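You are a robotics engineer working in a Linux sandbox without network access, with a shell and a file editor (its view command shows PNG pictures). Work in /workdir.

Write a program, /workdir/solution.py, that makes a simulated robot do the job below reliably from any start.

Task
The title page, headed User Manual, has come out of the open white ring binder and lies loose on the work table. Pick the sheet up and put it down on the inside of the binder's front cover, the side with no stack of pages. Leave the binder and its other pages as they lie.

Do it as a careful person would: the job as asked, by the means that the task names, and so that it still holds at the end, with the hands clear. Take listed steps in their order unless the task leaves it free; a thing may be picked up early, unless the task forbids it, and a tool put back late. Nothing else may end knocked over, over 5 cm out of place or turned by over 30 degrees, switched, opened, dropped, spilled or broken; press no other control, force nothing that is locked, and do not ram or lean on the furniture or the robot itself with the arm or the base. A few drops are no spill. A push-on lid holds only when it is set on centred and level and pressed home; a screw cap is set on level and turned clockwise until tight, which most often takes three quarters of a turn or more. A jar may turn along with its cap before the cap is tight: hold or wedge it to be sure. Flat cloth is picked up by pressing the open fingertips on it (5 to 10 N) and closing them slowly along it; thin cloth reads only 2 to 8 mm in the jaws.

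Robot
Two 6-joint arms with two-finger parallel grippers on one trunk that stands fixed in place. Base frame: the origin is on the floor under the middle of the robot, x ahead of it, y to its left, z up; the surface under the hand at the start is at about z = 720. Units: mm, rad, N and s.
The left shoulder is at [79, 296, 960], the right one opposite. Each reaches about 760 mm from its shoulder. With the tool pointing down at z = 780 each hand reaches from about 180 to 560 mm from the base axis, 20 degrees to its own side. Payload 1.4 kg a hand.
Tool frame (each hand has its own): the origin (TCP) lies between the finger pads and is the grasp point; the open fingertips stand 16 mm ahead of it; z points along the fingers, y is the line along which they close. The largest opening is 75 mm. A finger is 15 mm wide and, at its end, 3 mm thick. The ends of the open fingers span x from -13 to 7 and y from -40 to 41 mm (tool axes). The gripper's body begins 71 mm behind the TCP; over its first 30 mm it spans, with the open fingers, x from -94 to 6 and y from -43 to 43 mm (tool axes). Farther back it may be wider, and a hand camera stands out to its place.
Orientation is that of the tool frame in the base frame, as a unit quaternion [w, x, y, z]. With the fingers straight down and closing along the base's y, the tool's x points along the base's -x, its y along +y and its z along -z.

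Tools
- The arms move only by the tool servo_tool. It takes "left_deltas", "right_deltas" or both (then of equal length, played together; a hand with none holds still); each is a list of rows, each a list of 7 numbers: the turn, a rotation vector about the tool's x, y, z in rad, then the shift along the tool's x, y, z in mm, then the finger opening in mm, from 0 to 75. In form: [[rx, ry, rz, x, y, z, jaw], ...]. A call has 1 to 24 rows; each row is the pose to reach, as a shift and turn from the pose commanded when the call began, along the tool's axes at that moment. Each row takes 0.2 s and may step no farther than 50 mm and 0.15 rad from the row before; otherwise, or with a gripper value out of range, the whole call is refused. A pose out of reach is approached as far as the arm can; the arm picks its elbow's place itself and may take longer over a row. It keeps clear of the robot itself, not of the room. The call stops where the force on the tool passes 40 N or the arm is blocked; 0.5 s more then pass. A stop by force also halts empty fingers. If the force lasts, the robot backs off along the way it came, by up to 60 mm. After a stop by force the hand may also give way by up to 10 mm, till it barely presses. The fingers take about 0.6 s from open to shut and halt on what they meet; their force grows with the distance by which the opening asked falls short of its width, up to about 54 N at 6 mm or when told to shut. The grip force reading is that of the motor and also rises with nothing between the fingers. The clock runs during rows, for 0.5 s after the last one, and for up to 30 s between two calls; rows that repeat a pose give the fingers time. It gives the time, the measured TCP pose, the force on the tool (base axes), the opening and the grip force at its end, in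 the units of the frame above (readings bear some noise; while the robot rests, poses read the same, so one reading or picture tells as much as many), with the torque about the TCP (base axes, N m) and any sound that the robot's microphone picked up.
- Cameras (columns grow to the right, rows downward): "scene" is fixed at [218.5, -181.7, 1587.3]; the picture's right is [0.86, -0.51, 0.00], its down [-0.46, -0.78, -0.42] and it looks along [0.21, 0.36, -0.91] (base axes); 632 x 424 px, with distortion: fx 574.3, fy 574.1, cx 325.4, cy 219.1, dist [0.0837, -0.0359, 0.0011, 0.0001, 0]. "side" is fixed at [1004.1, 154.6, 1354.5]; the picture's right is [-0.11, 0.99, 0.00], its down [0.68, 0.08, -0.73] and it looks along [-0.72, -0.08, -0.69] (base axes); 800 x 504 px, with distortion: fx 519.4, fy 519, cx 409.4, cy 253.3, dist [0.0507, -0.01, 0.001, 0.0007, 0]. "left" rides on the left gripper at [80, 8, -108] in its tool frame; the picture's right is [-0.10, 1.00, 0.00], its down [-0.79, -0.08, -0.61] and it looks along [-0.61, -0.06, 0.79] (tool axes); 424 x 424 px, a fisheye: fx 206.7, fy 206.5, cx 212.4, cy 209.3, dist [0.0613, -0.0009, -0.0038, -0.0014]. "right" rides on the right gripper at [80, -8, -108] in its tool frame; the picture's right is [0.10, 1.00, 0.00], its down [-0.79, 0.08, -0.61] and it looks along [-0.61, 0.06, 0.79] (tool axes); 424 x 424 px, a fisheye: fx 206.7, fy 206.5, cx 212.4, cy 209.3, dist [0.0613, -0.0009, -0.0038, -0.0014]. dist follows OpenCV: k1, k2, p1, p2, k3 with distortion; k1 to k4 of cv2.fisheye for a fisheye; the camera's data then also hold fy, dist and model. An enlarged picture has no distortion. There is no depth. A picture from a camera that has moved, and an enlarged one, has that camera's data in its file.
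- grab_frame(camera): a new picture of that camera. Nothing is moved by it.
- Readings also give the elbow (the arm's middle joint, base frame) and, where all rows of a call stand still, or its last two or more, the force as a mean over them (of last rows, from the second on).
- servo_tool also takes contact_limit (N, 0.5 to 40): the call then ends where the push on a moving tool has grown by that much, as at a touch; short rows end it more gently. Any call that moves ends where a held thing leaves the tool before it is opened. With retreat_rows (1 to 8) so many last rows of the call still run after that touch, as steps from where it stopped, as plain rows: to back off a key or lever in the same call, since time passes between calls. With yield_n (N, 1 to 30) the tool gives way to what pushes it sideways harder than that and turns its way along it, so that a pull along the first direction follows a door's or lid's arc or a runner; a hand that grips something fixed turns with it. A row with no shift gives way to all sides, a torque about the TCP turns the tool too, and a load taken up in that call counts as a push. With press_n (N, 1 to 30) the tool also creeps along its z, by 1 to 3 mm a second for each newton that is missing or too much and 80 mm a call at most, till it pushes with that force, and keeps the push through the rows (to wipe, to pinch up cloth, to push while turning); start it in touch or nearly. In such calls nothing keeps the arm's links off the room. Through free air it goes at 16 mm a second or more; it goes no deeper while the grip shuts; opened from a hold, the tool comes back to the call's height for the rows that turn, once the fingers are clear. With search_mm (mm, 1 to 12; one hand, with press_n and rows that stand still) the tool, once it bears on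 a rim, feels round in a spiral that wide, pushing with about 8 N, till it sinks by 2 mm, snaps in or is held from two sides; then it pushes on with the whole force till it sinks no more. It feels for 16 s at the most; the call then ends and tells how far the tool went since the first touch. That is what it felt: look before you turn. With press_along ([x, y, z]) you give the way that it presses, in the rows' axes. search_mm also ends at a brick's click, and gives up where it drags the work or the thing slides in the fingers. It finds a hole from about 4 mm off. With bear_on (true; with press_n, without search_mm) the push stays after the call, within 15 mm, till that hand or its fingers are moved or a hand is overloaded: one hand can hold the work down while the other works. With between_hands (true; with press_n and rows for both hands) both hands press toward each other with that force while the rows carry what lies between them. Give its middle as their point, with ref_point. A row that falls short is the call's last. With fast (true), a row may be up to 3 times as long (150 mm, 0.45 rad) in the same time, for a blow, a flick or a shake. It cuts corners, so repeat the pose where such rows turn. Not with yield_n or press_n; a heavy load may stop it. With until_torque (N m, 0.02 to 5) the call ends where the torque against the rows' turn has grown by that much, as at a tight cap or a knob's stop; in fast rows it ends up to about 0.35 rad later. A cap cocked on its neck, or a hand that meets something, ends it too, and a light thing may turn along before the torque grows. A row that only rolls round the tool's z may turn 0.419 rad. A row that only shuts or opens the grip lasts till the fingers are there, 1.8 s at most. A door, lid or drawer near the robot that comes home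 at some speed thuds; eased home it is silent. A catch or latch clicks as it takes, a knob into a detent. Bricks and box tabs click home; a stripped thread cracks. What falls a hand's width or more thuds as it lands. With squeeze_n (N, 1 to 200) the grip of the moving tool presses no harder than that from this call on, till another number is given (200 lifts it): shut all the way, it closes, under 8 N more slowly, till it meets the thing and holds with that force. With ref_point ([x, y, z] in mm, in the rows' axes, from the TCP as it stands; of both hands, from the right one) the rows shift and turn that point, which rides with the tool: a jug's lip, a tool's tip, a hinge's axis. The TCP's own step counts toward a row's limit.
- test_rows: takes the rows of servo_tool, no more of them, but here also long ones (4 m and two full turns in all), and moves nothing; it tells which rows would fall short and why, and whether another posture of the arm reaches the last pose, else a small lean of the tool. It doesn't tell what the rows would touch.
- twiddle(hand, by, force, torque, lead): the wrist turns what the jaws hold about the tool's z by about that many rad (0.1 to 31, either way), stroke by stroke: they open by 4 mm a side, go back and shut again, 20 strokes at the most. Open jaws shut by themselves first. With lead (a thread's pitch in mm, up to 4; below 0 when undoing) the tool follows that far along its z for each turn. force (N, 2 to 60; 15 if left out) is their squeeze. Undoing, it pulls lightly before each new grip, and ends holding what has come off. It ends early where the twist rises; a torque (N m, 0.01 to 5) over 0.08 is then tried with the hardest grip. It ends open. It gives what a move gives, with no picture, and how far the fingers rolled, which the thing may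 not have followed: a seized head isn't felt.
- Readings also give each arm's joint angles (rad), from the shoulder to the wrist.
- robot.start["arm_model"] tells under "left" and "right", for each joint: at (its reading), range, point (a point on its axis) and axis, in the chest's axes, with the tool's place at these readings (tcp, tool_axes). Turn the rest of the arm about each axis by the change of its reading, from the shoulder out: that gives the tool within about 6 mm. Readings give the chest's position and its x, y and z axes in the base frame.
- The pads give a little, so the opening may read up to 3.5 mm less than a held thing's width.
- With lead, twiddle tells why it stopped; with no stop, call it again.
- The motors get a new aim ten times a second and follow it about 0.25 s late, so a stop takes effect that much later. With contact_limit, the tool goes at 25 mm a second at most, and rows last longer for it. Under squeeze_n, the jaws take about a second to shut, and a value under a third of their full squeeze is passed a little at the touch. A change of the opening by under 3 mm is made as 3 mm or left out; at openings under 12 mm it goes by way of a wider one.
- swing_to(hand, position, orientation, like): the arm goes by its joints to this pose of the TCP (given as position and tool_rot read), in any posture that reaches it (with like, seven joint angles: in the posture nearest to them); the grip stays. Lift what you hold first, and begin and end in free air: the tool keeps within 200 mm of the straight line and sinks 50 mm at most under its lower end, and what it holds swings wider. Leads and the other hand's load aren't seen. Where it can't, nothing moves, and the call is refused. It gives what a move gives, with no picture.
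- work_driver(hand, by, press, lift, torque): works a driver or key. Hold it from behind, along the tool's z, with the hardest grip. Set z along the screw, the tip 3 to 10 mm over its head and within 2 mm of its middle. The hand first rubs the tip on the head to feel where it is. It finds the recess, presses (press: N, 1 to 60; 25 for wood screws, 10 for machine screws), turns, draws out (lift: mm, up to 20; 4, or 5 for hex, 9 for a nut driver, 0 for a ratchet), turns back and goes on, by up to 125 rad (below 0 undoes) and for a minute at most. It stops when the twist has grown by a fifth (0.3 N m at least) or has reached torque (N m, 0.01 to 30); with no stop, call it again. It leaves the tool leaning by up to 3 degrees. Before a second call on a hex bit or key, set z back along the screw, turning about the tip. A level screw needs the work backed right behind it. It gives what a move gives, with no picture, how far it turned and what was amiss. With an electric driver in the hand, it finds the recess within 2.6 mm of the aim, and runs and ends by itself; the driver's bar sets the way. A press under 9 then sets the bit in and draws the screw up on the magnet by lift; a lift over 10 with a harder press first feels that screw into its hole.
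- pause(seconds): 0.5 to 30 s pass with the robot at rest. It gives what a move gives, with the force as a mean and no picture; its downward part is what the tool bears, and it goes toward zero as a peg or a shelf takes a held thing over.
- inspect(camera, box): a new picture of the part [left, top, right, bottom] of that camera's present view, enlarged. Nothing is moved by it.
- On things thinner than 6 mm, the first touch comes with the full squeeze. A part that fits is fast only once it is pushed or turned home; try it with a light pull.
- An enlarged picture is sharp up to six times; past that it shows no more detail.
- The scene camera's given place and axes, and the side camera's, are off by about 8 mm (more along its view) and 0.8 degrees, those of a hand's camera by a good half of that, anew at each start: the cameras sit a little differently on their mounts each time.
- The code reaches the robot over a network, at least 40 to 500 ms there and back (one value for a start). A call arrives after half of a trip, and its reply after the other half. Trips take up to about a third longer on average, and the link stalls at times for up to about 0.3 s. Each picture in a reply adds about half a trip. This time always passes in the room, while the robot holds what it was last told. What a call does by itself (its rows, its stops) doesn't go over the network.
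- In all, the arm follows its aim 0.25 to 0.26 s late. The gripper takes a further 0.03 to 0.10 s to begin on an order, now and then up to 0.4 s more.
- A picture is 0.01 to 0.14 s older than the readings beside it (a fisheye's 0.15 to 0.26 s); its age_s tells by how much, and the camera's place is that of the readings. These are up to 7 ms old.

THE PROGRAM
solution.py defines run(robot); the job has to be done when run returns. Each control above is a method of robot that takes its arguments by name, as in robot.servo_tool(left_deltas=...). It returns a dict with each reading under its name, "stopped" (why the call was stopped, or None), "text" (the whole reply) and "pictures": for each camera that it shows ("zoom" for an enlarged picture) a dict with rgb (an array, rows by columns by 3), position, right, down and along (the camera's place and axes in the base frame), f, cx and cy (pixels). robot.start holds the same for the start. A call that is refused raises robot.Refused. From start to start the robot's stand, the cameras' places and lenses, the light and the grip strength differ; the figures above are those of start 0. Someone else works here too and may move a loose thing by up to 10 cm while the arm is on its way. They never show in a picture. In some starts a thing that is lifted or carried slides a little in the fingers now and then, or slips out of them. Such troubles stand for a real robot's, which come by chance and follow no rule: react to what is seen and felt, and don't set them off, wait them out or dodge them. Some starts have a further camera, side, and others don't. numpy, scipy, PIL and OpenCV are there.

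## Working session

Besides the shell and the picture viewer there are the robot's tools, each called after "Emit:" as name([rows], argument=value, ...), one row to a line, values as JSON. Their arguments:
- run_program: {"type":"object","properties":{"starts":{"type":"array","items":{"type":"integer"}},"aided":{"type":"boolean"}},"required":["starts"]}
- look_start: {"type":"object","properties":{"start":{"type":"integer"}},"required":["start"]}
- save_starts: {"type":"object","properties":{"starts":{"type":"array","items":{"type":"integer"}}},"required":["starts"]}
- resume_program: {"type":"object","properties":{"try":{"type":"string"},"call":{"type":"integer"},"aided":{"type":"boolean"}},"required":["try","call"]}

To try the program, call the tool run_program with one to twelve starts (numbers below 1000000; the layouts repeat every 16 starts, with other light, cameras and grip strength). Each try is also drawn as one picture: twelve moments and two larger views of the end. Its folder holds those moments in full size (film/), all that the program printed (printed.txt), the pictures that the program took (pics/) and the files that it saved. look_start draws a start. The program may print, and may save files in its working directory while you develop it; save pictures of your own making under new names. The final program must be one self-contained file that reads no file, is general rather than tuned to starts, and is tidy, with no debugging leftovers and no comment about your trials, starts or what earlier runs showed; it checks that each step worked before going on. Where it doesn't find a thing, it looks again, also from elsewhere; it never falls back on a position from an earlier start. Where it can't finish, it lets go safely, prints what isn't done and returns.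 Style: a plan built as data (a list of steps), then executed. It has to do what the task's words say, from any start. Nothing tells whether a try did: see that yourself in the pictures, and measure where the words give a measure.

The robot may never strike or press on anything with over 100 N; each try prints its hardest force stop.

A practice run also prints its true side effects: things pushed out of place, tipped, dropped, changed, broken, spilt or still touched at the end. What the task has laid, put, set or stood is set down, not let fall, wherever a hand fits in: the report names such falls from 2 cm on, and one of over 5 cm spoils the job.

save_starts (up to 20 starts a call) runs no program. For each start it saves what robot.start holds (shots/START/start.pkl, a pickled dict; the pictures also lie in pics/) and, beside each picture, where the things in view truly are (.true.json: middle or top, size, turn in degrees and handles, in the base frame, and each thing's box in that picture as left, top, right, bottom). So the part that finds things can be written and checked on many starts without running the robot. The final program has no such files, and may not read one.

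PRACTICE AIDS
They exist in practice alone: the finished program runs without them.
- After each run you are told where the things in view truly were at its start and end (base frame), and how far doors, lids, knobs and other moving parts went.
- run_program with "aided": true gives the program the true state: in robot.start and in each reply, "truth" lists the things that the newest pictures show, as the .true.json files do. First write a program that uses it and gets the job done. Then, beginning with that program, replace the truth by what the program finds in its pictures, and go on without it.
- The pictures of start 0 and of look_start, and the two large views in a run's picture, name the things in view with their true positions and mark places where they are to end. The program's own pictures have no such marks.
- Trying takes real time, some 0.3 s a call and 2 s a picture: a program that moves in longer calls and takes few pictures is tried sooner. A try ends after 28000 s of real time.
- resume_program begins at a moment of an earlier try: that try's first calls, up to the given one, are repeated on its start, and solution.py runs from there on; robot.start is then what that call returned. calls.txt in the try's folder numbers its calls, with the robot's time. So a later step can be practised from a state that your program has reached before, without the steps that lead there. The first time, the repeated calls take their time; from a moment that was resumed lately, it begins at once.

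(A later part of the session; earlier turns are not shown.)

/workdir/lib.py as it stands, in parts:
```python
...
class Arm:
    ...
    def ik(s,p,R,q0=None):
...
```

View /workdir/tv.png

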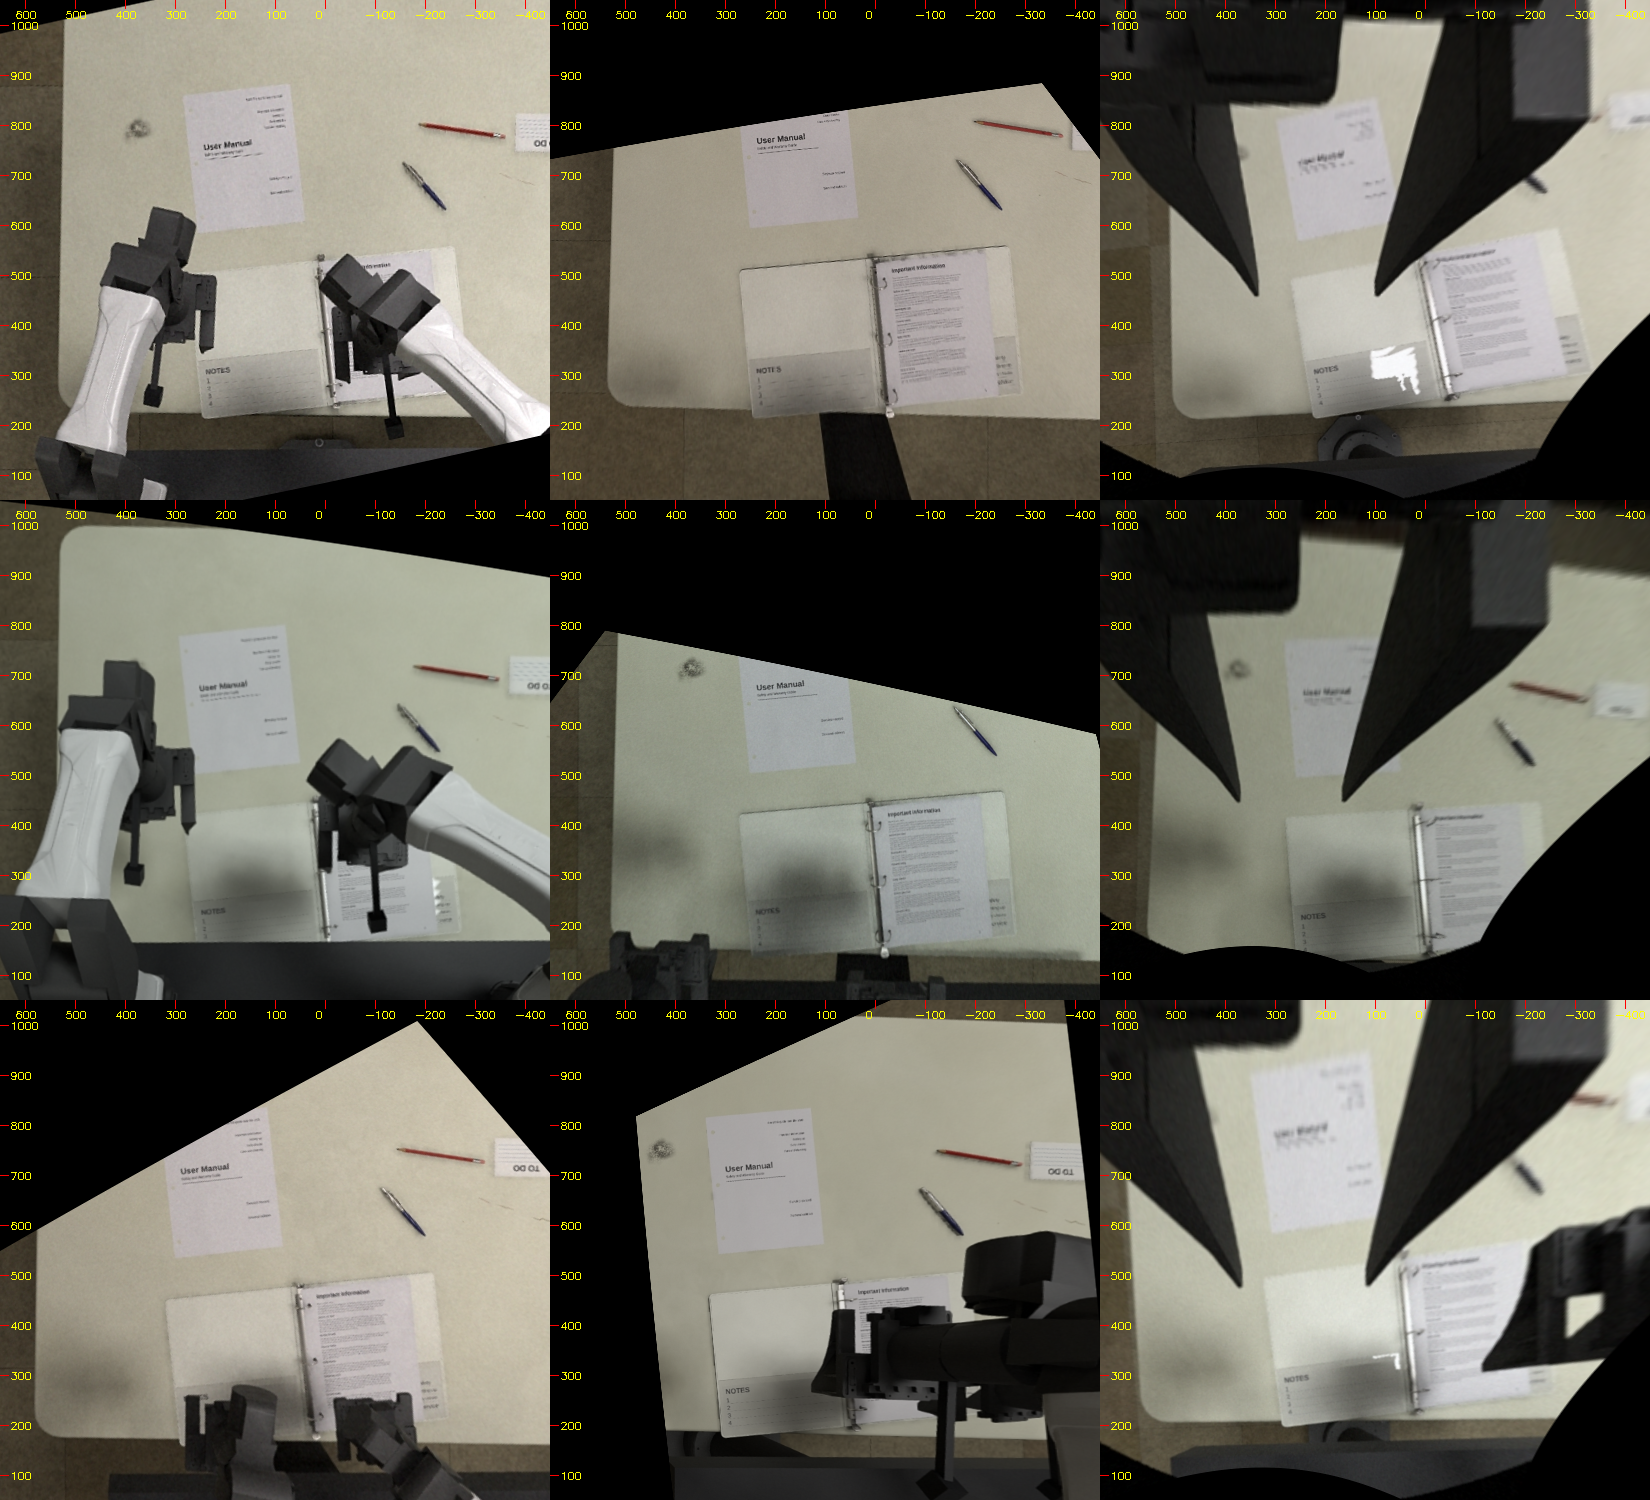

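```bash
cd /workdir; cat > mot.py <<'E'
def quat_R(q): return Rot.from_quat([q[1],q[2],q[3],q[0]]).as_matrix()
def R_quat(R):
    q=Rot.from_matrix(R).as_quat(); return [float(q[3]),float(q[0]),float(q[1]),float(q[2])]
DOWN=np.diag([-1.,1,-1])
def pose_R(yaw=0,lean=0,side=0):
    return Rot.from_euler('ZYX',[yaw,-lean,side],degrees=True).as_matrix()@DOWN
class Hand:
    def __init__(s,robot,name):
        s.robot=robot;s.n=name;s.last=robot.start;s.jaw=75.;s.sync()
    def sync(s): s.p=s.pos.copy();s.R=s.rot.copy()
    pos=property(lambda s:np.array(s.last[s.n+'_position'],float))
    rot=property(lambda s:quat_R(s.last[s.n+'_tool_rot']))
    force=property(lambda s:np.array(s.last[s.n+'_force'],float))
    def show(s,tag):
        r=s.last
        print(f"{tag}: t={r['time_s']} cmd={s.p.round(1)} pos={s.pos} rerr={np.degrees(Rot.from_matrix(s.rot@s.R.T).as_rotvec()).round(1)} F={s.force} gap={r[s.n+'_finger_gap']} gf={r[s.n+'_gripper_force']} q={r[s.n+'_joint angles']} stop={r['stopped']}")
        for t in r.get('truth',{}) if isinstance(r.get('truth'),list) else r.get('truth',{}).get('things',[]):
            if t['name']=='user manual page': print('     page',t['centre'],t['own_corners'],t['top_z'],t['lies_open'],{k:v for k,v in t.items() if k not in('name','centre','own_corners','corners','top_z','lies_open','box')})
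    def go(s,p=None,R=None,jaw=None,step=30,rstep=.12,n=1,hold=0,tag='go',**kw):
        p=s.p if p is None else np.array(p,float);R=s.R if R is None else R;jaw=s.jaw if jaw is None else jaw
        rv=Rot.from_matrix(s.R.T@R).as_rotvec();d=p-s.p
        n=max(n,int(np.ceil(np.linalg.norm(d)/step)),int(np.ceil(np.linalg.norm(rv)/rstep)))
        p0,R0,j0=s.p.copy(),s.R.copy(),s.jaw
        fr=[(i+1)/n for i in range(n)]+[1.]*hold
        for k in range(0,len(fr),24):
            rows=[]
            for f in fr[k:k+24]:
                Rf=R0@Rot.from_rotvec(rv*f).as_matrix();pf=p0+d*f;jf=j0+(jaw-j0)*f
                rows.append([*map(float,Rot.from_matrix(s.R.T@Rf).as_rotvec()),*map(float,s.R.T@(pf-s.p)),float(jf)])
            s.last=s.robot.servo_tool(**{s.n+'_deltas':rows},**kw)
            s.p,s.R,s.jaw=pf,Rf,jf
            if s.last['stopped']: break
        s.show(tag)
        return s.last
E
cat > exp.py <<'E'
def run(robot):
    print(type(robot.start['truth']), [a for a in dir(robot) if not a.startswith('_')])
    T=robot.start['truth']; T=T if isinstance(T,list) else T['things']
    page=[t for t in T if t['name']=='user manual page'][0]
    C=np.array(page['own_corners'])
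    L=Hand(robot,'left')
    u=(C[2]-C[1]);u/=np.linalg.norm(u)
    g=(C[0]+C[1])/2+u*25
    R=pose_R(6,15)
    r=L.go(g+[0,0,120],R,tag='above'); print(r['text'], list(r['pictures']))
    r=L.go(g+[0,0,45],tag='low')
    r=L.go(g+[0,0,-5],contact_limit=5,step=4,tag='touch'); print(r['text'])
    L.sync()
    r=L.go(n=5,press_n=6,tag='press'); print(r['text'])
    robot.inspect(camera='side',box=[250,250,550,504])
    for j in (55,35,15,0):
        r=L.go(jaw=j,n=6,press_n=6,tag='close'); 
        robot.inspect(camera='side',box=[250,250,550,504])
    print(r['text'])
    L.sync()
    L.go(L.p+[0,0,40],step=8,tag='lift')
    robot.inspect(camera='side',box=[250,250,550,504])
    L.go(L.p+[-100,0,80],step=15,tag='lift')
    robot.grab_frame(camera='side')
    L.go(L.p+[0,0,-110],step=15,tag='down',contact_limit=5)
    L.sync()
    L.go(jaw=75,n=8,tag='open')
    L.go(L.p+[0,0,110],step=15,tag='up')
E
cat lib.py mot.py exp.py > solution.py
```

```text
(no output)
```

Emit:
run_program(starts=[1], aided=true)

```text
start 1: the program ran to its end; ended at 36 s after 20 calls; force stops 0; side effects: none; picture: runs/002_start1/film.png
truly, at the start (base frame, mm): user manual page middle [651.0, 168.0, 720.0], its own corners [[502.0, 253.0, 720.0], [524.0, 38.0, 720.0], [801.0, 67.0, 720.0], [779.0, 282.0, 720.0]], 100% lying open; open front cover of the binder top [288.0, 118.0, 723.0], turned 96.0 degrees; binder ring half middle [301.0, -17.0, 743.0], turned to -0.0 degrees (shut 0.0, open 20.0); binder ring half middle [299.0, 4.0, 743.0], turned to -0.0 degrees (shut 0.0, open 20.0); ring binder middle [300.0, -7.0, 724.0], turned 96.0 degrees; important information page middle [309.0, -108.0, 727.0], its own corners [[161.0, -21.0, 732.0],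 [181.0, -236.0, 725.0], [458.0, -211.0, 725.0], [439.0, 4.0, 732.0]], 100% lying open; setting up page middle [311.0, -108.0, 726.0], its own corners [[162.0, -22.0, 731.0], [183.0, -237.0, 725.0], [461.0, -209.0, 725.0], [440.0, 6.0, 731.0]], 100% lying open; daily checks page middle [310.0, -107.0, 726.0], its own corners [[162.0, -22.0, 731.0], [183.0, -236.0, 724.0], [460.0, -209.0, 724.0], [440.0, 5.0, 731.0]], 100% lying open; service record page middle [309.0, -107.0, 725.0], its own corners [[161.0, -21.0, 731.0], [181.0, -235.0, 724.0], [459.0, -210.0, 724.0], [439.0, 5.0, 730.0]], 100% lying open; spare parts page middle [311.0, -107.0, 725.0], its own corners [[162.0, -22.0, 730.0], [184.0, -237.0, 724.0], [462.0, -208.0, 724.0], [440.0, 6.0, 730.0]], 100% lying open; fault log page middle [309.0, -107.0, 725.0], its own corners [[161.0, -21.0, 729.0], [181.0, -235.0, 724.0], [459.0, -210.0, 724.0], [439.0, 5.0, 729.0]], 100% lying open; binder back cover middle [314.0, -149.0, 721.0], turned to 0.0 degrees (shut 97.0, open 0.0); ring lever middle [447.0, 8.0, 731.0], turned to -0.0 degrees (shut 0.0, open 40.0); ring lever middle [154.0, -21.0, 731.0], turned to -0.0 degrees (shut 0.0, open 40.0); binder front cover middle [287.0, 136.0, 721.0], turned to 0.0 degrees (shut 97.0, open 0.0); ballpoint pen middle [588.0, -205.0, 725.0], turned 41.0 degrees
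truly, at the end (base frame, mm): user manual page middle [558.0, 178.0, 726.0], its own corners [[424.0, 266.0, 755.0], [420.0, 68.0, 725.0], [698.0, 66.0, 720.0], [693.0, 282.0, 720.0]], 100% lying open; open front cover of the binder top [288.0, 118.0, 723.0], turned 96.0 degrees; binder ring half middle [301.0, -17.0, 743.0], turned to -0.0 degrees (shut 0.0, open 20.0); binder ring half middle [299.0, 4.0, 743.0], turned to -0.0 degrees (shut 0.0, open 20.0); ring lever middle [447.0, 8.0, 731.0], turned to -0.0 degrees (shut 0.0, open 40.0); ring binder middle [300.0, -7.0, 724.0], turned 96.0 degrees; important information page middle [309.0, -108.0, 727.0], its own corners [[161.0, -21.0, 732.0], [181.0, -236.0, 725.0], [458.0, -211.0, 725.0], [439.0, 4.0, 732.0]], 100% lying open; setting up page middle [311.0, -108.0, 726.0], its own corners [[162.0, -22.0, 731.0], [183.0, -237.0, 725.0], [461.0, -209.0, 725.0], [440.0, 6.0, 731.0]], 100% lying open; daily checks page middle [310.0, -107.0, 726.0], its own corners [[162.0, -22.0, 731.0], [183.0, -236.0, 724.0], [460.0, -209.0, 724.0], [440.0, 5.0, 731.0]], 100% lying open; service record page middle [309.0, -107.0, 725.0], its own corners [[161.0, -21.0, 731.0], [181.0, -235.0, 724.0], [459.0, -210.0, 724.0], [439.0, 5.0, 730.0]], 100% lying open; spare parts page middle [311.0, -107.0, 725.0], its own corners [[162.0, -22.0, 730.0], [184.0, -237.0, 724.0], [462.0, -208.0, 724.0], [440.0, 6.0, 730.0]], 100% lying open; fault log page middle [309.0, -107.0, 725.0], its own corners [[161.0, -21.0, 729.0], [181.0, -235.0, 724.0], [459.0, -210.0, 724.0], [439.0, 5.0, 729.0]], 100% lying open; binder front cover middle [287.0, 136.0, 721.0], turned to 0.0 degrees (shut 97.0, open 0.0); binder back cover middle [314.0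, -149.0, 721.0], turned to 0.0 degrees (shut 97.0, open 0.0); ring lever middle [154.0, -21.0, 731.0], turned to -0.0 degrees (shut 0.0, open 40.0); ballpoint pen middle [588.0, -205.0, 725.0], turned 41.0 degrees
truly, parts that move: binder ring half turns from 0 (shut) to 20 (open) degrees: -0 at the start, -0 to -0 on the way, -0 at the end; binder ring half turns from 0 (shut) to 20 (open) degrees: -0 at the start, -0 to -0 on the way, -0 at the end; binder back cover turns from 97 (shut) to 0 (open) degrees: 0 at the start, 0 to 0 on the way, 0 at the end; ring lever turns from 0 (shut) to 40 (open) degrees: -0 at the start, -0 to -0 on the way, -0 at the end; ring lever turns from 0 (shut) to 40 (open) degrees: -0 at the start, -0 to -0 on the way, -0 at the end; binder front cover turns from 97 (shut) to 0 (open) degrees: 0 at the start, 0 to 0 on the way, 0 at the end; pen button slides from 0 (shut) to 6 (open) mm: -0 at the start, -0 to -0 on the way, -0 at the end
0.052, 0.985, -0.005]
left_force: [-5.0, 0.6, 9.2]
left_mean force: [-6.03, 1.5, 9.16]
left_wrist_torque: [0.04, -0.02, -0.02]
left_finger_gap: 1.5
left_gripper_force: 54.6
left_joint angles: [0.297, 1.166, 0.0, 0.988, 0.674, 1.674, 0.387]
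left_elbow: [311.0, 222.8, 1064.1]
right_position: [329.7, -46.4, 907.8]
right_tool_rot: [0.0, -0.002, 1.0, 0.003]
right_force: [-0.6, 0.6, 0.4]
right_mean force: [0.06, -0.05, -0.11]
right_wrist_torque: [0.0, 0.03, 0.02]
right_finger_gap: 75.0
right_gripper_force: 0.1
right_joint angles: [0.679, 0.531, 0.0, 1.44, 1.169, 1.567, 0.675]
right_elbow: [179.0, -204.2, 1187.8]
left joints allow a turn about the tool's z of: [2.443, -1.571]
chest position: [-0.1, 0.1, 959.8]
chest axes: [[1.0, 0.0, 0.0002], [0.0, 1.0, 0.0], [-0.0002, 0.0, 1.0]]
lift: t=18.9 cmd=[572.3 143.4 776.7] pos=[557.7 147.7 739.1] rerr=[ 1.2  3.6 -0. ] F=[-3.3  1.4 -0.6] gap=1.5 gf=55.1 q=[0.298, 1.162, 0.0, 0.979, 0.752, 1.674, 0.387] stop=None
     page [655.0, 164.0, 731.0] [[516.0, 228.0, 757.0], [533.0, 48.0, 723.0], [805.0, 67.0, 720.0], [775.0, 281.0, 720.0]] 757.0 0.95 {}
lift: t=21.4 cmd=[472.3 143.4 856.7] pos=[465.4 147.7 824.2] rerr=[ 1.2  4.2 -0.2] F=[ 6.8 -3.3 -1.6] gap=1.5 gf=54.7 q=[0.36, 0.67, 0.0, 1.543, 0.696, 1.684, 0.445] stop=None
     page [560.0, 170.0, 794.0] [[424.0, 234.0, 780.0], [444.0, 53.0, 772.0], [694.0, 78.0, 749.0], [657.0, 291.0, 752.0]] 831.0 0.85 {}
down: t=26.5 cmd=[472.3 143.4 746.7] pos=[461.2 147.1 738.6] rerr=[0.4 2.9 0.1] F=[0.6 0.  0.5] gap=1.5 gf=55.0 q=[0.363, 0.81, 0.0, 1.688, 0.387, 1.684, 0.452] stop=stopped in row 8 (left hand): the force on the tool changed by as much as was asked; the commanded pose now lies on the row's line, as far along as the tool got
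     page [558.0, 169.0, 731.0] [[421.0, 226.0, 762.0], [436.0, 48.0, 731.0], [712.0, 79.0, 720.0], [671.0, 291.0, 720.0]] 762.0 0.95 {}
open: t=33.8 cmd=[461.2 147.1 738.6] pos=[461.2 147.1 738.4] rerr=[ 0.1 -0.1  0. ] F=[ 2.1 -1.6  0.2] gap=75.0 gf=0.1 q=[0.363, 0.81, 0.0, 1.689, 0.386, 1.684, 0.452] stop=None
     page [559.0, 178.0, 726.0] [[421.0, 266.0, 745.0], [422.0, 66.0, 727.0], [701.0, 66.0, 720.0], [694.0, 282.0, 720.0]] 746.0 1.0 {}
up: t=36.1 cmd=[461.2 147.1 848.6] pos=[457.9 148.7 840.1] rerr=[ 0.5  1.1 -0. ] F=[ 0.8 -0.2 -3.3] gap=75.0 gf=0.0 q=[0.363, 0.616, 0.0, 1.566, 0.723, 1.684, 0.45] stop=None
     page [558.0, 178.0, 726.0] [[424.0, 266.0, 755.0], [420.0, 68.0, 725.0], [698.0, 66.0, 720.0], [693.0, 282.0, 720.0]] 755.0 1.0 {}
```

```bash
cd /workdir; ls -R runs/002_start1 | head -80; grep -v '^right_\|^chest' runs/002_start1/printed.txt | cut -c1-300; cat runs/002_start1/calls.txt | cut -c1-200
```

```text
runs/002_start1:
calls.txt
film
film.png
pics
printed.txt
solution.py

runs/002_start1/film:
00_0s.png
01_5s.png
02_5s.png
03_11s.png
04_11s.png
05_17s.png
06_17s.png
07_26s.png
08_26s.png
09_34s.png
10_34s.png
11_36s.png

runs/002_start1/pics:
000_left.json
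000_left.png
000_right.json
000_right.png
000_scene.json
000_scene.png
000_side.json
000_side.png
006_zoom.json
006_zoom.png
008_zoom.json
008_zoom.png
011_zoom.json
011_zoom.png
013_zoom.json
013_zoom.png
016_zoom.json
016_zoom.png
018_zoom.json
018_zoom.png
020_side.json
020_side.png
<class 'list'> ['Refused', 'start']
above: t=2.6 cmd=[537.9 148.1 840. ] pos=[538.5 148.1 845.4] rerr=[-0.4 -0.3 -0.2] F=[-11.9   3.6  -0.4] gap=75.0 gf=0.2 q=[0.305, 0.927, 0.0, 1.0, 0.965, 1.669, 0.396] stop=None
     page [651.0, 168.0, 720.0] [[502.0, 253.0, 720.0], [524.0, 38.0, 720.0], [801.0, 67.0, 720.0], [779.0, 282.0, 720.0]] 721.0 1.0 {}
time_s: 2.6
left_position: [538.5, 148.1, 845.4]
left_tool_rot: [0.133, -0.051, 0.99, 0.003]
left_force: [-11.9, 3.6, -0.4]
left_wrist_torque: [-0.02, 0.03, -0.06]
left_finger_gap: 75.0
left_gripper_force: 0.2
left_joint angles: [0.305, 0.927, 0.0, 1.0, 0.965, 1.669, 0.396]
left_elbow: [279.9, 229.9, 1117.9]
left joints allow a turn about the tool's z of: [2.443, -1.571]
low: t=3.8 cmd=[537.9 148.1 765. ] pos=[541.  147.3 773.8] rerr=[-0.5 -0.8 -0.2] F=[ 1.  -1.   1.7] gap=75.0 gf=0.0 q=[0.305, 1.014, 0.0, 1.127, 0.744, 1.669, 0.396] stop=None
     page [651.0, 168.0, 720.0] [[502.0, 253.0, 720.0], [524.0, 38.0, 720.0], [801.0, 67.0, 720.0], [779.0, 282.0, 720.0]] 721.0 1.0 {}
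touch: t=5.0 cmd=[537.9 148.1 715. ] pos=[536.8 148.2 764.7] rerr=[-0.3  0.  -0.1] F=[-0.2  0.2 -0.1] gap=75.0 gf=0.1 q=[0.307, 1.028, 0.0, 1.138, 0.735, 1.669, 0.398] stop=stopped in row 3 (left hand): the force on the tool changed by as much as was asked; the commanded pose now lies on the row's l
     page [651.0, 168.0, 720.0] [[502.0, 253.0, 720.0], [524.0, 38.0, 720.0], [801.0, 67.0, 720.0], [779.0, 282.0, 720.0]] 721.0 1.0 {}
time_s: 5.0
left_position: [536.8, 148.2, 764.7]
left_tool_rot: [0.13, -0.051, 0.99, 0.004]
left_force: [-0.2, 0.2, -0.1]
left_wrist_torque: [-0.02, -0.01, -0.05]
left_finger_gap: 75.0
left_gripper_force: 0.1
left_joint angles: [0.307, 1.028, 0.0, 1.138, 0.735, 1.669, 0.398]
left_elbow: [295.0, 226.0, 1095.9]
left joints allow a turn about the tool's z of: [2.443, -1.571]
stopped in row 3 (left hand): the force on the tool changed by as much as was asked; the commanded pose now lies on the row's line, as far along as the tool got
press: t=6.6 cmd=[536.8 148.2 764.7] pos=[540.2 148.7 756.8] rerr=[0.2 0.  0.1] F=[-5.8  1.8  0.8] gap=75.0 gf=0.0 q=[0.305, 1.054, 0.0, 1.121, 0.726, 1.672, 0.398] stop=None
     page [651.0, 168.0, 720.0] [[502.0, 253.0, 720.0], [524.0, 38.0, 720.0], [801.0, 67.0, 720.0], [779.0, 282.0, 720.0]] 721.0 1.0 {}
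time_s: 6.6
left_position: [540.2, 148.7, 756.8]
left_tool_rot: [0.13, -0.052, 0.99, 0.006]
left_force: [-5.8, 1.8, 0.8]
left_mean force: [-8.06, 2.75, 1.61]
left_wrist_torque: [0.02, 0.04, -0.04]
left_finger_gap: 75.0
left_gripper_force: 0.0
left_joint angles: [0.305, 1.054, 0.0, 1.121, 0.726, 1.672, 0.398]
left_elbow: [298.0, 225.1, 1090.0]
left joints allow a turn about the tool's z of: [2.443, -1.571]
close: t=8.4 cmd=[536.8 148.2 764.7] pos=[545.6 148.3 739.7] rerr=[ 0.1 -0.1  0.2] F=[-7.   1.8  1.7] gap=55.0 gf=0.0 q=[0.302, 1.107, 0.0, 1.091, 0.702, 1.672, 0.396] stop=None
     page [651.0, 168.0, 720.0] [[502.0, 253.0, 720.0], [524.0, 38.0, 720.0], [801.0, 67.0, 720.0], [779.0, 282.0, 720.0]] 721.0 1.0 {}
close: t=11.1 cmd=[536.8 148.2 764.7] pos=[558.2 145.7 737.3] rerr=[-0.1 -1.7  0.2] F=[-6.9  2.8  6.7] gap=33.7 gf=0.3 q=[0.302, 1.141, 0.0, 1.033, 0.695, 1.674, 0.393] stop=None
     page [663.0, 166.0, 720.0] [[513.0, 250.0, 720.0], [537.0, 36.0, 720.0], [815.0, 67.0, 720.0], [790.0, 281.0, 720.0]] 723.0 1.0 {}
close: t=14.0 cmd=[536.8 148.2 764.7] pos=[565.9 145.8 736.9] rerr=[-0.1 -2.8  0.2] F=[-6.3  1.7  9.5] gap=13.6 gf=0.4 q=[0.298, 1.159, 0.0, 1.0, 0.693, 1.679, 0.391] stop=None
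     page [668.0, 160.0, 723.0] [[519.0, 238.0, 720.0], [539.0, 39.0, 720.0], [817.0, 59.0, 720.0], [796.0, 274.0, 720.0]] 740.0 1.0 {}
close: t=17.3 cmd=[536.8 148.2 764.7] pos=[572.3 143.4 736.7] rerr=[-0.8 -4.  -0. ] F=[-5.   0.6  9.2] gap=1.5 gf=54.6 q=[0.297, 1.166, 0.0, 0.988, 0.674, 1.674, 0.387] stop=None
     page [670.0, 163.0, 734.0] [[533.0, 223.0, 757.0], [549.0, 42.0, 721.0], [824.0, 74.0, 720.0], [781.0, 286.0, 727.0]] 757.0 0.94 {}
time_s: 17.3
left_position: [572.3, 143.4, 736.7]
left_tool_rot: [0.164, -0.052, 0.985, -0.005]
left_force: [-5.0, 0.6, 9.2]
left_mean force: [-6.03, 1.5, 9.16]
left_wrist_torque: [0.04, -0.02, -0.02]
left_finger_gap: 1.5
left_gripper_force: 54.6
left_joint angles: [0.297, 1.166, 0.0, 0.988, 0.674, 1.674, 0.387]
left_elbow: [311.0, 222.8, 1064.1]
left joints allow a turn about the tool's z of: [2.443, -1.571]
lift: t=18.9 cmd=[572.3 143.4 776.7] pos=[557.7 147.7 739.1] rerr=[ 1.2  3.6 -0. ] F=[-3.3  1.4 -0.6] gap=1.5 gf=55.1 q=[0.298, 1.162, 0.0, 0.979, 0.752, 1.674, 0.387] stop=None
     page [655.0, 164.0, 731.0] [[516.0, 228.0, 757.0], [533.0, 48.0, 723.0], [805.0, 67.0, 720.0], [775.0, 281.0, 720.0]] 757.0 0.95 {}
lift: t=21.4 cmd=[472.3 143.4 856.7] pos=[465.4 147.7 824.2] rerr=[ 1.2  4.2 -0.2] F=[ 6.8 -3.3 -1.6] gap=1.5 gf=54.7 q=[0.36, 0.67, 0.0, 1.543, 0.696, 1.684, 0.445] stop=None
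     page [560.0, 170.0, 794.0] [[424.0, 234.0, 780.0], [444.0, 53.0, 772.0], [694.0, 78.0, 749.0], [657.0, 291.0, 752.0]] 831.0 0.85 {}
down: t=26.5 cmd=[472.3 143.4 746.7] pos=[461.2 147.1 738.6] rerr=[0.4 2.9 0.1] F=[0.6 0.  0.5] gap=1.5 gf=55.0 q=[0.363, 0.81, 0.0, 1.688, 0.387, 1.684, 0.452] stop=stopped in row 8 (left hand): the force on the tool changed by as much as was asked; the commanded pose now lies on the row's line, as
     page [558.0, 169.0, 731.0] [[421.0, 226.0, 762.0], [436.0, 48.0, 731.0], [712.0, 79.0, 720.0], [671.0, 291.0, 720.0]] 762.0 0.95 {}
open: t=33.8 cmd=[461.2 147.1 738.6] pos=[461.2 147.1 738.4] rerr=[ 0.1 -0.1  0. ] F=[ 2.1 -1.6  0.2] gap=75.0 gf=0.1 q=[0.363, 0.81, 0.0, 1.689, 0.386, 1.684, 0.452] stop=None
     page [559.0, 178.0, 726.0] [[421.0, 266.0, 745.0], [422.0, 66.0, 727.0], [701.0, 66.0, 720.0], [694.0, 282.0, 720.0]] 746.0 1.0 {}
up: t=36.1 cmd=[461.2 147.1 848.6] pos=[457.9 148.7 840.1] rerr=[ 0.5  1.1 -0. ] F=[ 0.8 -0.2 -3.3] gap=75.0 gf=0.0 q=[0.363, 0.616, 0.0, 1.566, 0.723, 1.684, 0.45] stop=None
     page [558.0, 178.0, 726.0] [[424.0, 266.0, 755.0], [420.0, 68.0, 725.0], [698.0, 66.0, 720.0], [693.0, 282.0, 720.0]] 755.0 1.0 {}
1 2.6 s servo_tool
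2 3.8 s servo_tool
3 5.0 s servo_tool
4 6.6 s servo_tool
5 6.6 s inspect
6 8.4 s servo_tool
7 8.5 s inspect
8 11.1 s servo_tool
9 11.2 s inspect
10 14.0 s servo_tool
11 14.1 s inspect
12 17.3 s servo_tool
13 17.3 s inspect
14 18.9 s servo_tool
15 19.0 s inspect
16 21.4 s servo_tool
17 21.5 s grab_frame
18 26.5 s servo_tool
19 33.8 s servo_tool
20 36.1 s servo_tool
```

View /workdir/runs/002_start1/film.png

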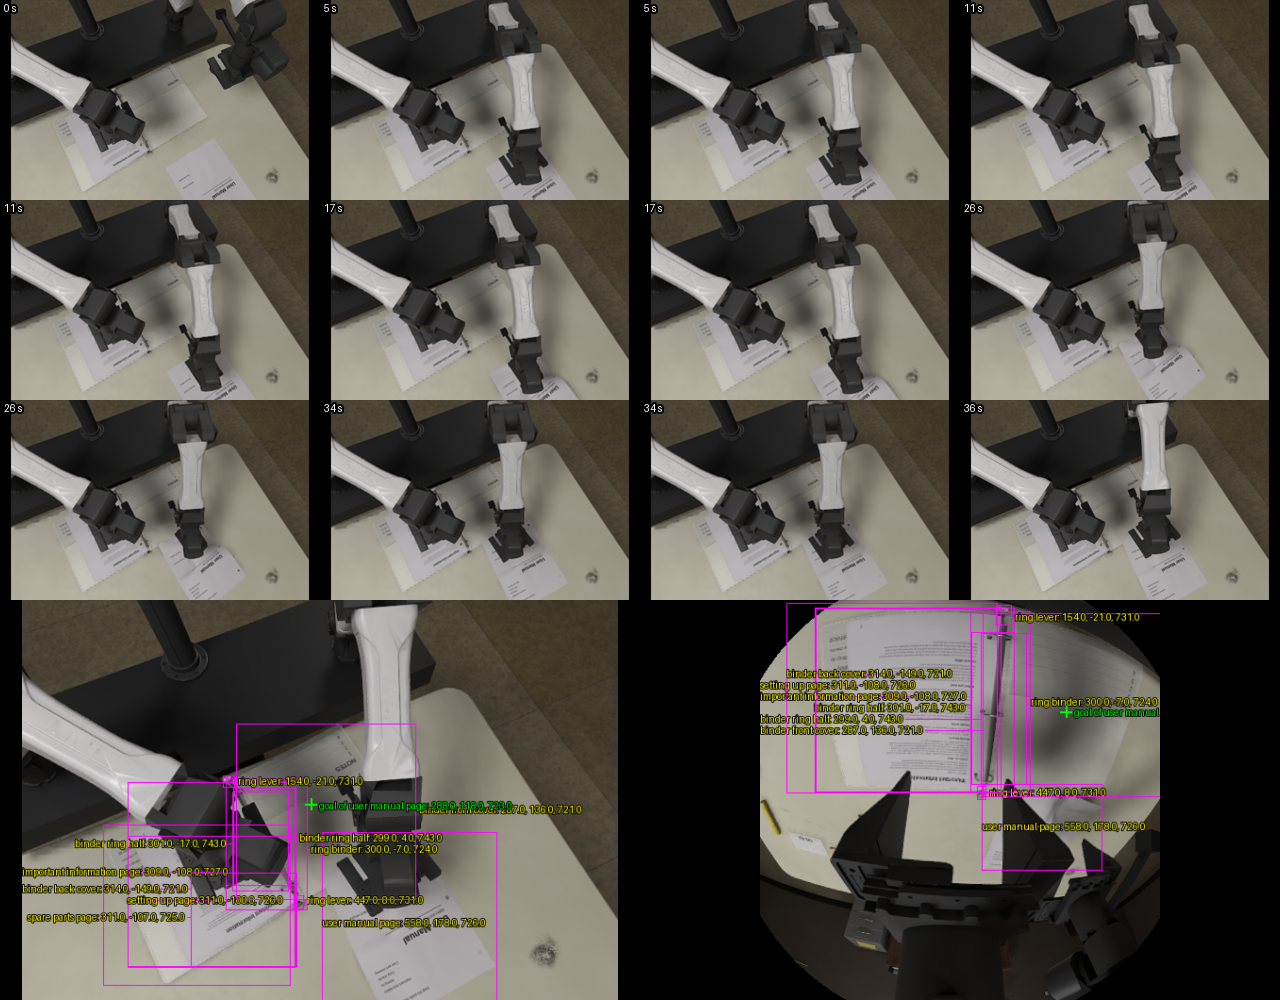

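```bash
cd /workdir; cat > mont.py <<'E'
import sys
from PIL import Image, ImageDraw
out,w,cols=sys.argv[1],int(sys.argv[2]),int(sys.argv[3]);fs=sys.argv[4:]
ims=[Image.open(f).convert('RGB') for f in fs]
ims=[i.resize((w,int(i.height*w/i.width)),Image.LANCZOS) for i in ims]
h=max(i.height for i in ims);rows=(len(ims)+cols-1)//cols
M=Image.new('RGB',(w*cols,h*rows))
for k,(i,f) in enumerate(zip(ims,fs)):
    ImageDraw.Draw(i).text((3,3),'/'.join(f.split('/')[-3:])[-40:],fill=(255,255,0))
    M.paste(i,(w*(k%cols),h*(k//cols)))
M.save(out)
E
python3 mont.py m.png 420 4 runs/002_start1/pics/0{06,08,11,13,16,18}_zoom.png runs/002_start1/pics/020_side.png runs/002_start1/film/11_36s.png; cat runs/002_start1/pics/006_zoom.json
```

```text
{"position": [1194.0, 490.9, 1527.2], "right": [-0.3666, 0.9304, 0.0], "down": [0.5764, 0.2271, -0.785], "along": [-0.7303, -0.2877, -0.6195], "f": 1353.7, "cx": 418.7, "cy": 6.5, "age_s": 0.087}
```

View /workdir/m.png

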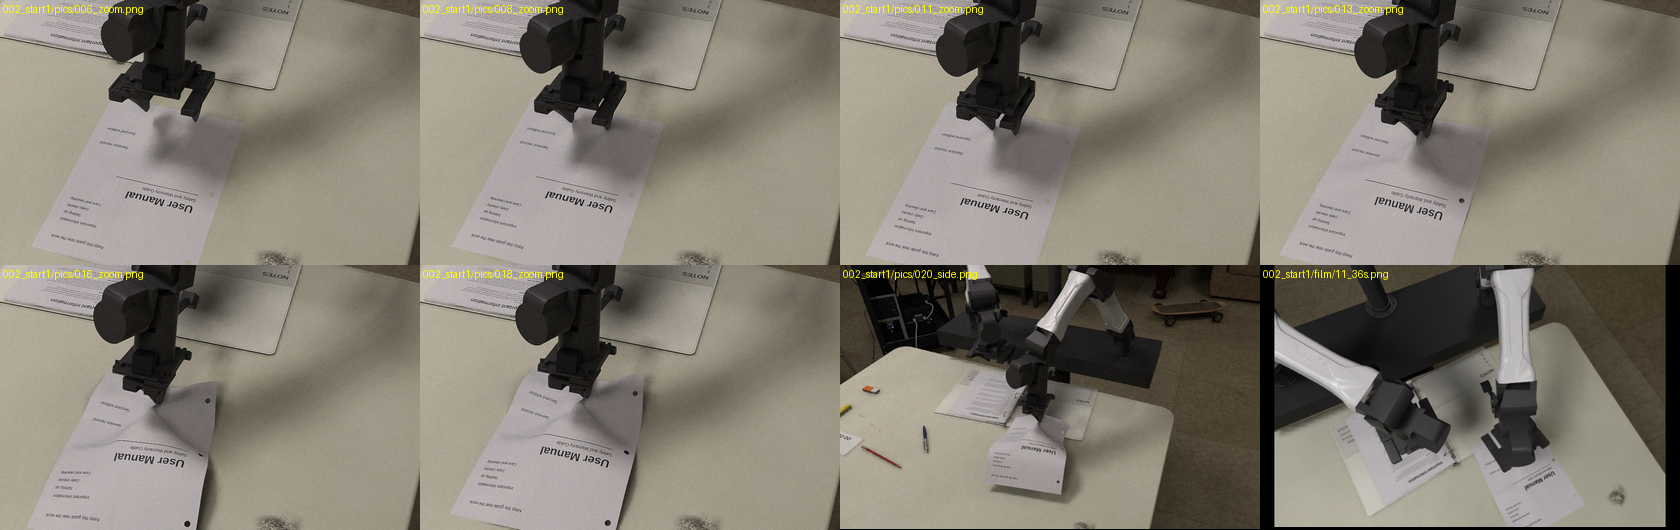

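```bash
cd /workdir; cat > ik1.py <<'E'
from lib import *
import pickle
exec(open('mot.py').read())
d=pickle.load(open('shots/0/start.pkl','rb'))
A=Arm(d['arm_model']['left'])
def side_R(yaw,tilt,psi):
    return Rot.from_euler('z',yaw,degrees=True).as_matrix()@Rot.from_euler('x',-(90-tilt),degrees=True).as_matrix()@DOWN@Rot.from_euler('y',psi,degrees=True).as_matrix()
def margin(q): return np.min(np.minimum(q-A.rng[:,0],A.rng[:,1]-q)[A.idx])
print(side_R(0,30,-20).round(2))
for tilt,psi in [(30,0),(30,-20),(30,-40),(15,-20),(15,-40),(0,-40),(45,0)]:
    print('tilt',tilt,'psi',psi)
    for y in [180,280,400,500,550,600]:
        s=''
        for x in [280,330,380,430,480,530,580]:
            q,e=A.ik(np.array([x,y,735.]),side_R(0,tilt,psi),[-.5,1.2,0,1.2,.5,2.4,0])
            s+=f' {margin(q):5.2f}' if e<1 else f' x{e:4.0f}'
        print('  y',y,s)
for p in ([380,550,735],[380,600,735],[290,230,735]):
  for t,ps in [(30,0),(30,-20),(15,-30)]:
    print(p,t,ps,A.ik(np.array(p,float),side_R(0,t,ps),[-.5,1.2,0,1.2,.5,2.4,0]))
print('top-down reach')
for lean in [0,10,20,30]:
    for y in [50,150,250,400,500]:
        az=np.degrees(np.arctan2(y-300,550))
        best=0
        for x in range(400,800,10):
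            q,e=A.ik(np.array([x,y,725.]),pose_R(az,lean),[0,1.2,0,1,.7,1.57,0])
            if e<1 and q[3]>.35: best=x
        print(lean,y,best,end=' | ')
    print()
E
python3 ik1.py
```

```text
[[-0.94  0.    0.34]
 [-0.3   0.5  -0.81]
 [-0.17 -0.87 -0.47]]
tilt 30 psi 0
  y 180   0.50  0.49  0.49  0.49  0.49  0.47 x  21
  y 280   0.64  0.60  0.56  0.43  0.22 x  14 x  40
  y 400   0.25  0.16  0.02 x  13 x  30 x  50 x  74
  y 500  x  16 x  27 x  39 x  53 x  69 x  89 x 111
  y 550  x  40 x  50 x  61 x  75 x  91 x 110 x 131
  y 600  x  64 x  73 x  85 x  98 x 114 x 133 x 152
tilt 30 psi -20
  y 180   0.34  0.53  0.53  0.54  0.55  0.55  0.55
  y 280   0.48  0.46  0.45  0.46  0.46  0.47  0.47
  y 400   0.54  0.55  0.53  0.50  0.46  0.16 x  20
  y 500   0.09  0.05 x   2 x  10 x  23 x  40 x  58
  y 550  x  14 x  19 x  25 x  33 x  47 x  63 x  79
  y 600  x  38 x  42 x  48 x  57 x  71 x  86 x 102
tilt 30 psi -40
  y 180  x  26 x  12  0.05  0.26  0.45  0.62  0.78
  y 280   0.33  0.42  0.48  0.52  0.55  0.58  0.60
  y 400   0.42  0.37  0.36  0.37  0.39  0.42  0.45
  y 500   0.38  0.44  0.39  0.37  0.36  0.36 x   3
  y 550   0.13  0.19  0.26  0.31  0.25 x  11 x  25
  y 600  x  12 x  10 x  10 x  15 x  23 x  34 x  47
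tilt 15 psi -20
  y 180   0.25  0.27  0.29  0.30  0.31  0.32  0.33
  y 280   0.32  0.26  0.22  0.21  0.21  0.22  0.22
  y 400   0.12  0.08  0.02 x   3 x   9 x  20 x  33
  y 500  x  31 x  34 x  38 x  42 x  49 x  61 x  72
  y 550  x  54 x  56 x  59 x  64 x  72 x  83 x  93
  y 600  x  77 x  79 x  82 x  87 x  96 x 105 x 112
tilt 15 psi -40
  y 180  x  37 x  31 x  20 x   7  0.10  0.28  0.47
  y 280   0.16  0.20  0.27  0.32  0.37  0.41  0.44
  y 400   0.34  0.24  0.18  0.17  0.18  0.22  0.25
  y 500  x   6 x   4  0.00  0.07  0.18 x   3 x  11
  y 550  x  25 x  22 x  19 x  17 x  20 x  24 x  31
  y 600  x  45 x  41 x  38 x  39 x  42 x  45 x  53
tilt 0 psi -40
  y 180  x  52 x  55 x  48 x  38 x  25 x  10  0.09
  y 280   0.01 x  11 x  17 x  17 x  11 x   2  0.17
  y 400  x   9 x  10 x   8 x   5  0.02  0.09  0.14
  y 500  x  40 x  37 x  32 x  26 x  18 x  10 x   4
  y 550  x  58 x  53 x  48 x  41 x  34 x  24 x  27
  y 600  x  76 x  70 x  64 x  59 x  49 x  39 x  52
tilt 45 psi 0
  y 180   0.66  0.75  0.75  0.75  0.75  0.57 x  17
  y 280   0.81  0.79  0.78  0.69  0.51 x   1 x  30
  y 400   0.57  0.50  0.39  0.24 x   6 x  31 x  58
  y 500   0.22  0.11 x   5 x  22 x  42 x  66 x  91
  y 550   0.00 x  12 x  27 x  43 x  63 x  86 x 110
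  y 600  x  24 x  35 x  49 x  66 x  86 x 108 x 130
[380, 550, 735] 30 0 (array([-0.82576577,  1.4219691 ,  0.        ,  0.76358346,  1.53589   ,
        0.91108536, -0.95932641]), np.float64(61.42419396022944))
[380, 550, 735] 30 -20 (array([-0.91659531,  1.47306466,  0.        ,  0.71499804,  1.53589   ,
        0.68580619, -0.95403375]), np.float64(24.564612172449444))
[380, 550, 735] 15 -30 (array([-0.9777353 ,  1.52337079,  0.        ,  0.77386551,  1.53589   ,
        0.45186691, -0.92216541]), np.float64(38.95179637747877))
[380, 600, 735] 30 0 (array([-0.8872005 ,  1.44634879,  0.        ,  0.66067735,  1.53589   ,
        0.94506691, -0.96628141]), np.float64(84.58302176848774))
[380, 600, 735] 30 -20 (array([-0.97443696,  1.51117435,  0.        ,  0.58129107,  1.53589   ,
        0.70778987, -0.92091423]), np.float64(48.19655274469726))
[380, 600, 735] 15 -30 (array([-1.03345541,  1.57298887,  0.        ,  0.60670279,  1.53589   ,
        0.4649271 , -0.8410504 ]), np.float64(60.30808000920927))
[290, 230, 735] 30 0 (array([-0.26373512,  0.90727681,  0.        ,  2.12530785,  0.53305243,
        0.58069942, -0.49523719]), np.float64(1.1419137285326118e-13))
[290, 230, 735] 30 -20 (array([-0.35019606,  0.78818002,  0.        ,  2.53600334, -0.27192627,
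        0.49121206, -0.0938644 ]), np.float64(2.718919975572771e-13))
[290, 230, 735] 15 -30 (array([-0.4542651 ,  1.05648074,  0.        ,  2.60458884, -0.87106311,
        0.24101969,  0.22786449]), np.float64(1.455582657437117e-11))
top-down reach
0 50 480 | 0 150 520 | 0 250 540 | 0 400 540 | 0 500 500 | 
10 50 530 | 10 150 570 | 10 250 590 | 10 400 580 | 10 500 550 | 
20 50 570 | 20 150 610 | 20 250 630 | 20 400 620 | 20 500 600 | 
30 50 620 | 30 150 650 | 30 250 670 | 30 400 660 | 30 500 640 | 
```

```bash
cd /workdir; cat > ik2.py <<'E'
from lib import *
import pickle
d=pickle.load(open('shots/0/start.pkl','rb'))
A=Arm(d['arm_model']['left'])
def grip_R(az,pitch,roll,flip=False):
    B=np.array([[0,-1,0],[0,0,-1],[1,0,0.]]).T
    if flip: B=B@np.diag([-1,-1,1.])
    return Rot.from_euler('ZYX',[az,pitch,roll],degrees=True).as_matrix()@B
def margin(q): 
    m=np.minimum(q-A.rng[:,0],A.rng[:,1]-q)[A.idx]; return m.min(),m.argmin()
if __name__=='__main__':
  for flip in (False,True):
    for y in (595,545):
      for pitch in (10,20,30):
        print('flip',flip,'y',y,'pitch',pitch)
        for az in (0,-15,-30,-45):
            s=''
            for x in [280,330,380,430,480,530,580,630]:
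                best=None
                for q0 in ([-.9,1.2,0,1.5,.5,.5,1 if flip else -1],[-.9,1.,0,2.2,-.5,.6,1.8 if flip else 0]):
                    q,e=A.ik(np.array([x,y,728.]),grip_R(az,pitch,0,flip),q0)
                    if best is None or e<best[1]-.1: best=(q,e)
                q,e=best
                s+=' %4.2f/%d'%margin(q) if e<1 else f' x{e:5.0f}'
            print('  az',az,'\t',s)
E
python3 ik2.py
```

```text
flip False y 595 pitch 10
  az 0 	  0.20/4 0.31/4 0.25/3 0.26/3 0.32/3 0.41/3 0.54/3 0.48/1
  az -15 	  0.15/4 0.15/4 0.21/4 0.28/4 0.36/4 0.44/4 0.49/1 0.27/1
  az -30 	  x    8 0.01/3 0.15/4 0.14/4 0.17/4 0.21/4 x    4 x   28
  az -45 	  x   39 x   34 x   30 x   30 x   30 x   32 x   42 x   62
flip False y 595 pitch 20
  az 0 	  0.36/4 0.44/4 0.53/4 0.62/4 0.66/3 0.73/3 0.71/1 0.59/1
  az -15 	  0.32/4 0.32/4 0.36/4 0.41/4 0.47/4 0.53/4 0.59/4 0.38/1
  az -30 	  0.29/3 0.35/4 0.32/4 0.32/4 0.33/4 0.36/4 x    7 x   28
  az -45 	  x   16 x   13 x   13 x   17 x   25 x   33 x   46 x   64
flip False y 595 pitch 30
  az 0 	  0.53/4 0.59/4 0.66/4 0.73/4 0.80/4 0.86/4 0.79/1 0.65/1
  az -15 	  0.49/4 0.50/4 0.53/4 0.57/4 0.61/4 0.66/4 0.65/1 0.21/2
  az -30 	  0.54/4 0.50/4 0.49/4 0.49/4 0.51/4 0.51/1 x   12 x   33
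  az -45 	  0.10/3 0.12/3 0.08/3 x    7 x   19 x   32 x   48 x   67
flip False y 545 pitch 10
  az 0 	  0.22/4 0.08/3 0.02/3 0.06/3 0.14/3 0.25/3 0.38/3 0.54/3
  az -15 	  0.14/4 0.16/4 0.25/4 0.34/4 0.43/4 0.50/4 0.57/4 0.46/1
  az -30 	  0.14/3 0.18/4 0.14/4 0.16/4 0.20/4 0.26/4 0.32/4 x    4
  az -45 	  x   20 x   16 x   11 x    8 x    9 x   11 x   19 x   39
flip False y 545 pitch 20
  az 0 	  0.37/4 0.47/4 0.43/3 0.42/3 0.47/3 0.56/3 0.68/3 0.68/1
  az -15 	  0.31/4 0.33/4 0.39/4 0.45/4 0.52/4 0.59/4 0.65/4 0.58/1
  az -30 	  0.38/4 0.33/4 0.31/4 0.33/4 0.36/4 0.39/4 0.43/4 x    5
  az -45 	  0.08/3 0.15/3 0.22/3 0.29/3 0.21/2 x   10 x   23 x   42
flip False y 545 pitch 30
  az 0 	  0.54/4 0.62/4 0.70/4 0.76/3 0.80/3 0.88/3 0.86/5 0.76/1
  az -15 	  0.49/4 0.51/4 0.55/4 0.60/4 0.65/4 0.71/4 0.75/4 0.63/1
  az -30 	  0.52/4 0.49/4 0.49/4 0.50/4 0.52/4 0.55/4 0.58/1 x   11
  az -45 	  0.38/3 0.45/3 0.51/3 0.50/4 0.49/4 x    8 x   25 x   45
flip True y 595 pitch 10
  az 0 	  x   46 x   67 x   88 x  108 x  130 x  155 x  183 x  214
  az -15 	  x   20 x   34 x   48 x   65 x   88 x  117 x  148 x  182
  az -30 	  0.06/5 x    9 x   21 x   35 x   58 x   89 x  123 x  159
  az -45 	  x   19 x   15 x   17 x   33 x   55 x   82 x  113 x  149
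flip True y 595 pitch 20
  az 0 	  x   74 x   89 x  105 x  122 x  143 x  167 x  195 x  225
  az -15 	  x   49 x   63 x   75 x   87 x  107 x  132 x  161 x  194
  az -30 	  x   24 x   37 x   50 x   64 x   82 x  107 x  137 x  171
  az -45 	  0.01/5 x   12 x   28 x   47 x   70 x   96 x  126 x  160
flip True y 595 pitch 30
  az 0 	  x  102 x  117 x  129 x  144 x  162 x  185 x  211 x  240
  az -15 	  x   77 x   92 x  104 x  116 x  132 x  154 x  180 x  210
  az -30 	  x   50 x   65 x   78 x   92 x  109 x  131 x  157 x  188
  az -45 	  x   23 x   38 x   51 x   68 x   89 x  114 x  142 x  174
flip True y 545 pitch 10
  az 0 	  x   49 x   72 x   96 x  117 x  136 x  158 x  183 x  212
  az -15 	  x   22 x   38 x   55 x   73 x   92 x  116 x  144 x  176
  az -30 	  0.02/5 x   13 x   26 x   37 x   53 x   80 x  113 x  148
  az -45 	  0.00/3 0.03/3 x    1 x   15 x   38 x   64 x   96 x  133
flip True y 545 pitch 20
  az 0 	  x   75 x   93 x  112 x  130 x  148 x  169 x  194 x  223
  az -15 	  x   51 x   67 x   80 x   93 x  109 x  131 x  158 x  188
  az -30 	  x   26 x   41 x   55 x   66 x   79 x  100 x  128 x  161
  az -45 	  x    2 x   17 x   29 x   42 x   60 x   84 x  112 x  145
flip True y 545 pitch 30
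  az 0 	  x  103 x  120 x  134 x  149 x  166 x  186 x  210 x  237
  az -15 	  x   78 x   95 x  109 x  120 x  133 x  152 x  176 x  205
  az -30 	  x   53 x   69 x   83 x   95 x  108 x  126 x  150 x  179
  az -45 	  x   27 x   43 x   56 x   69 x   85 x  106 x  132 x  163
```

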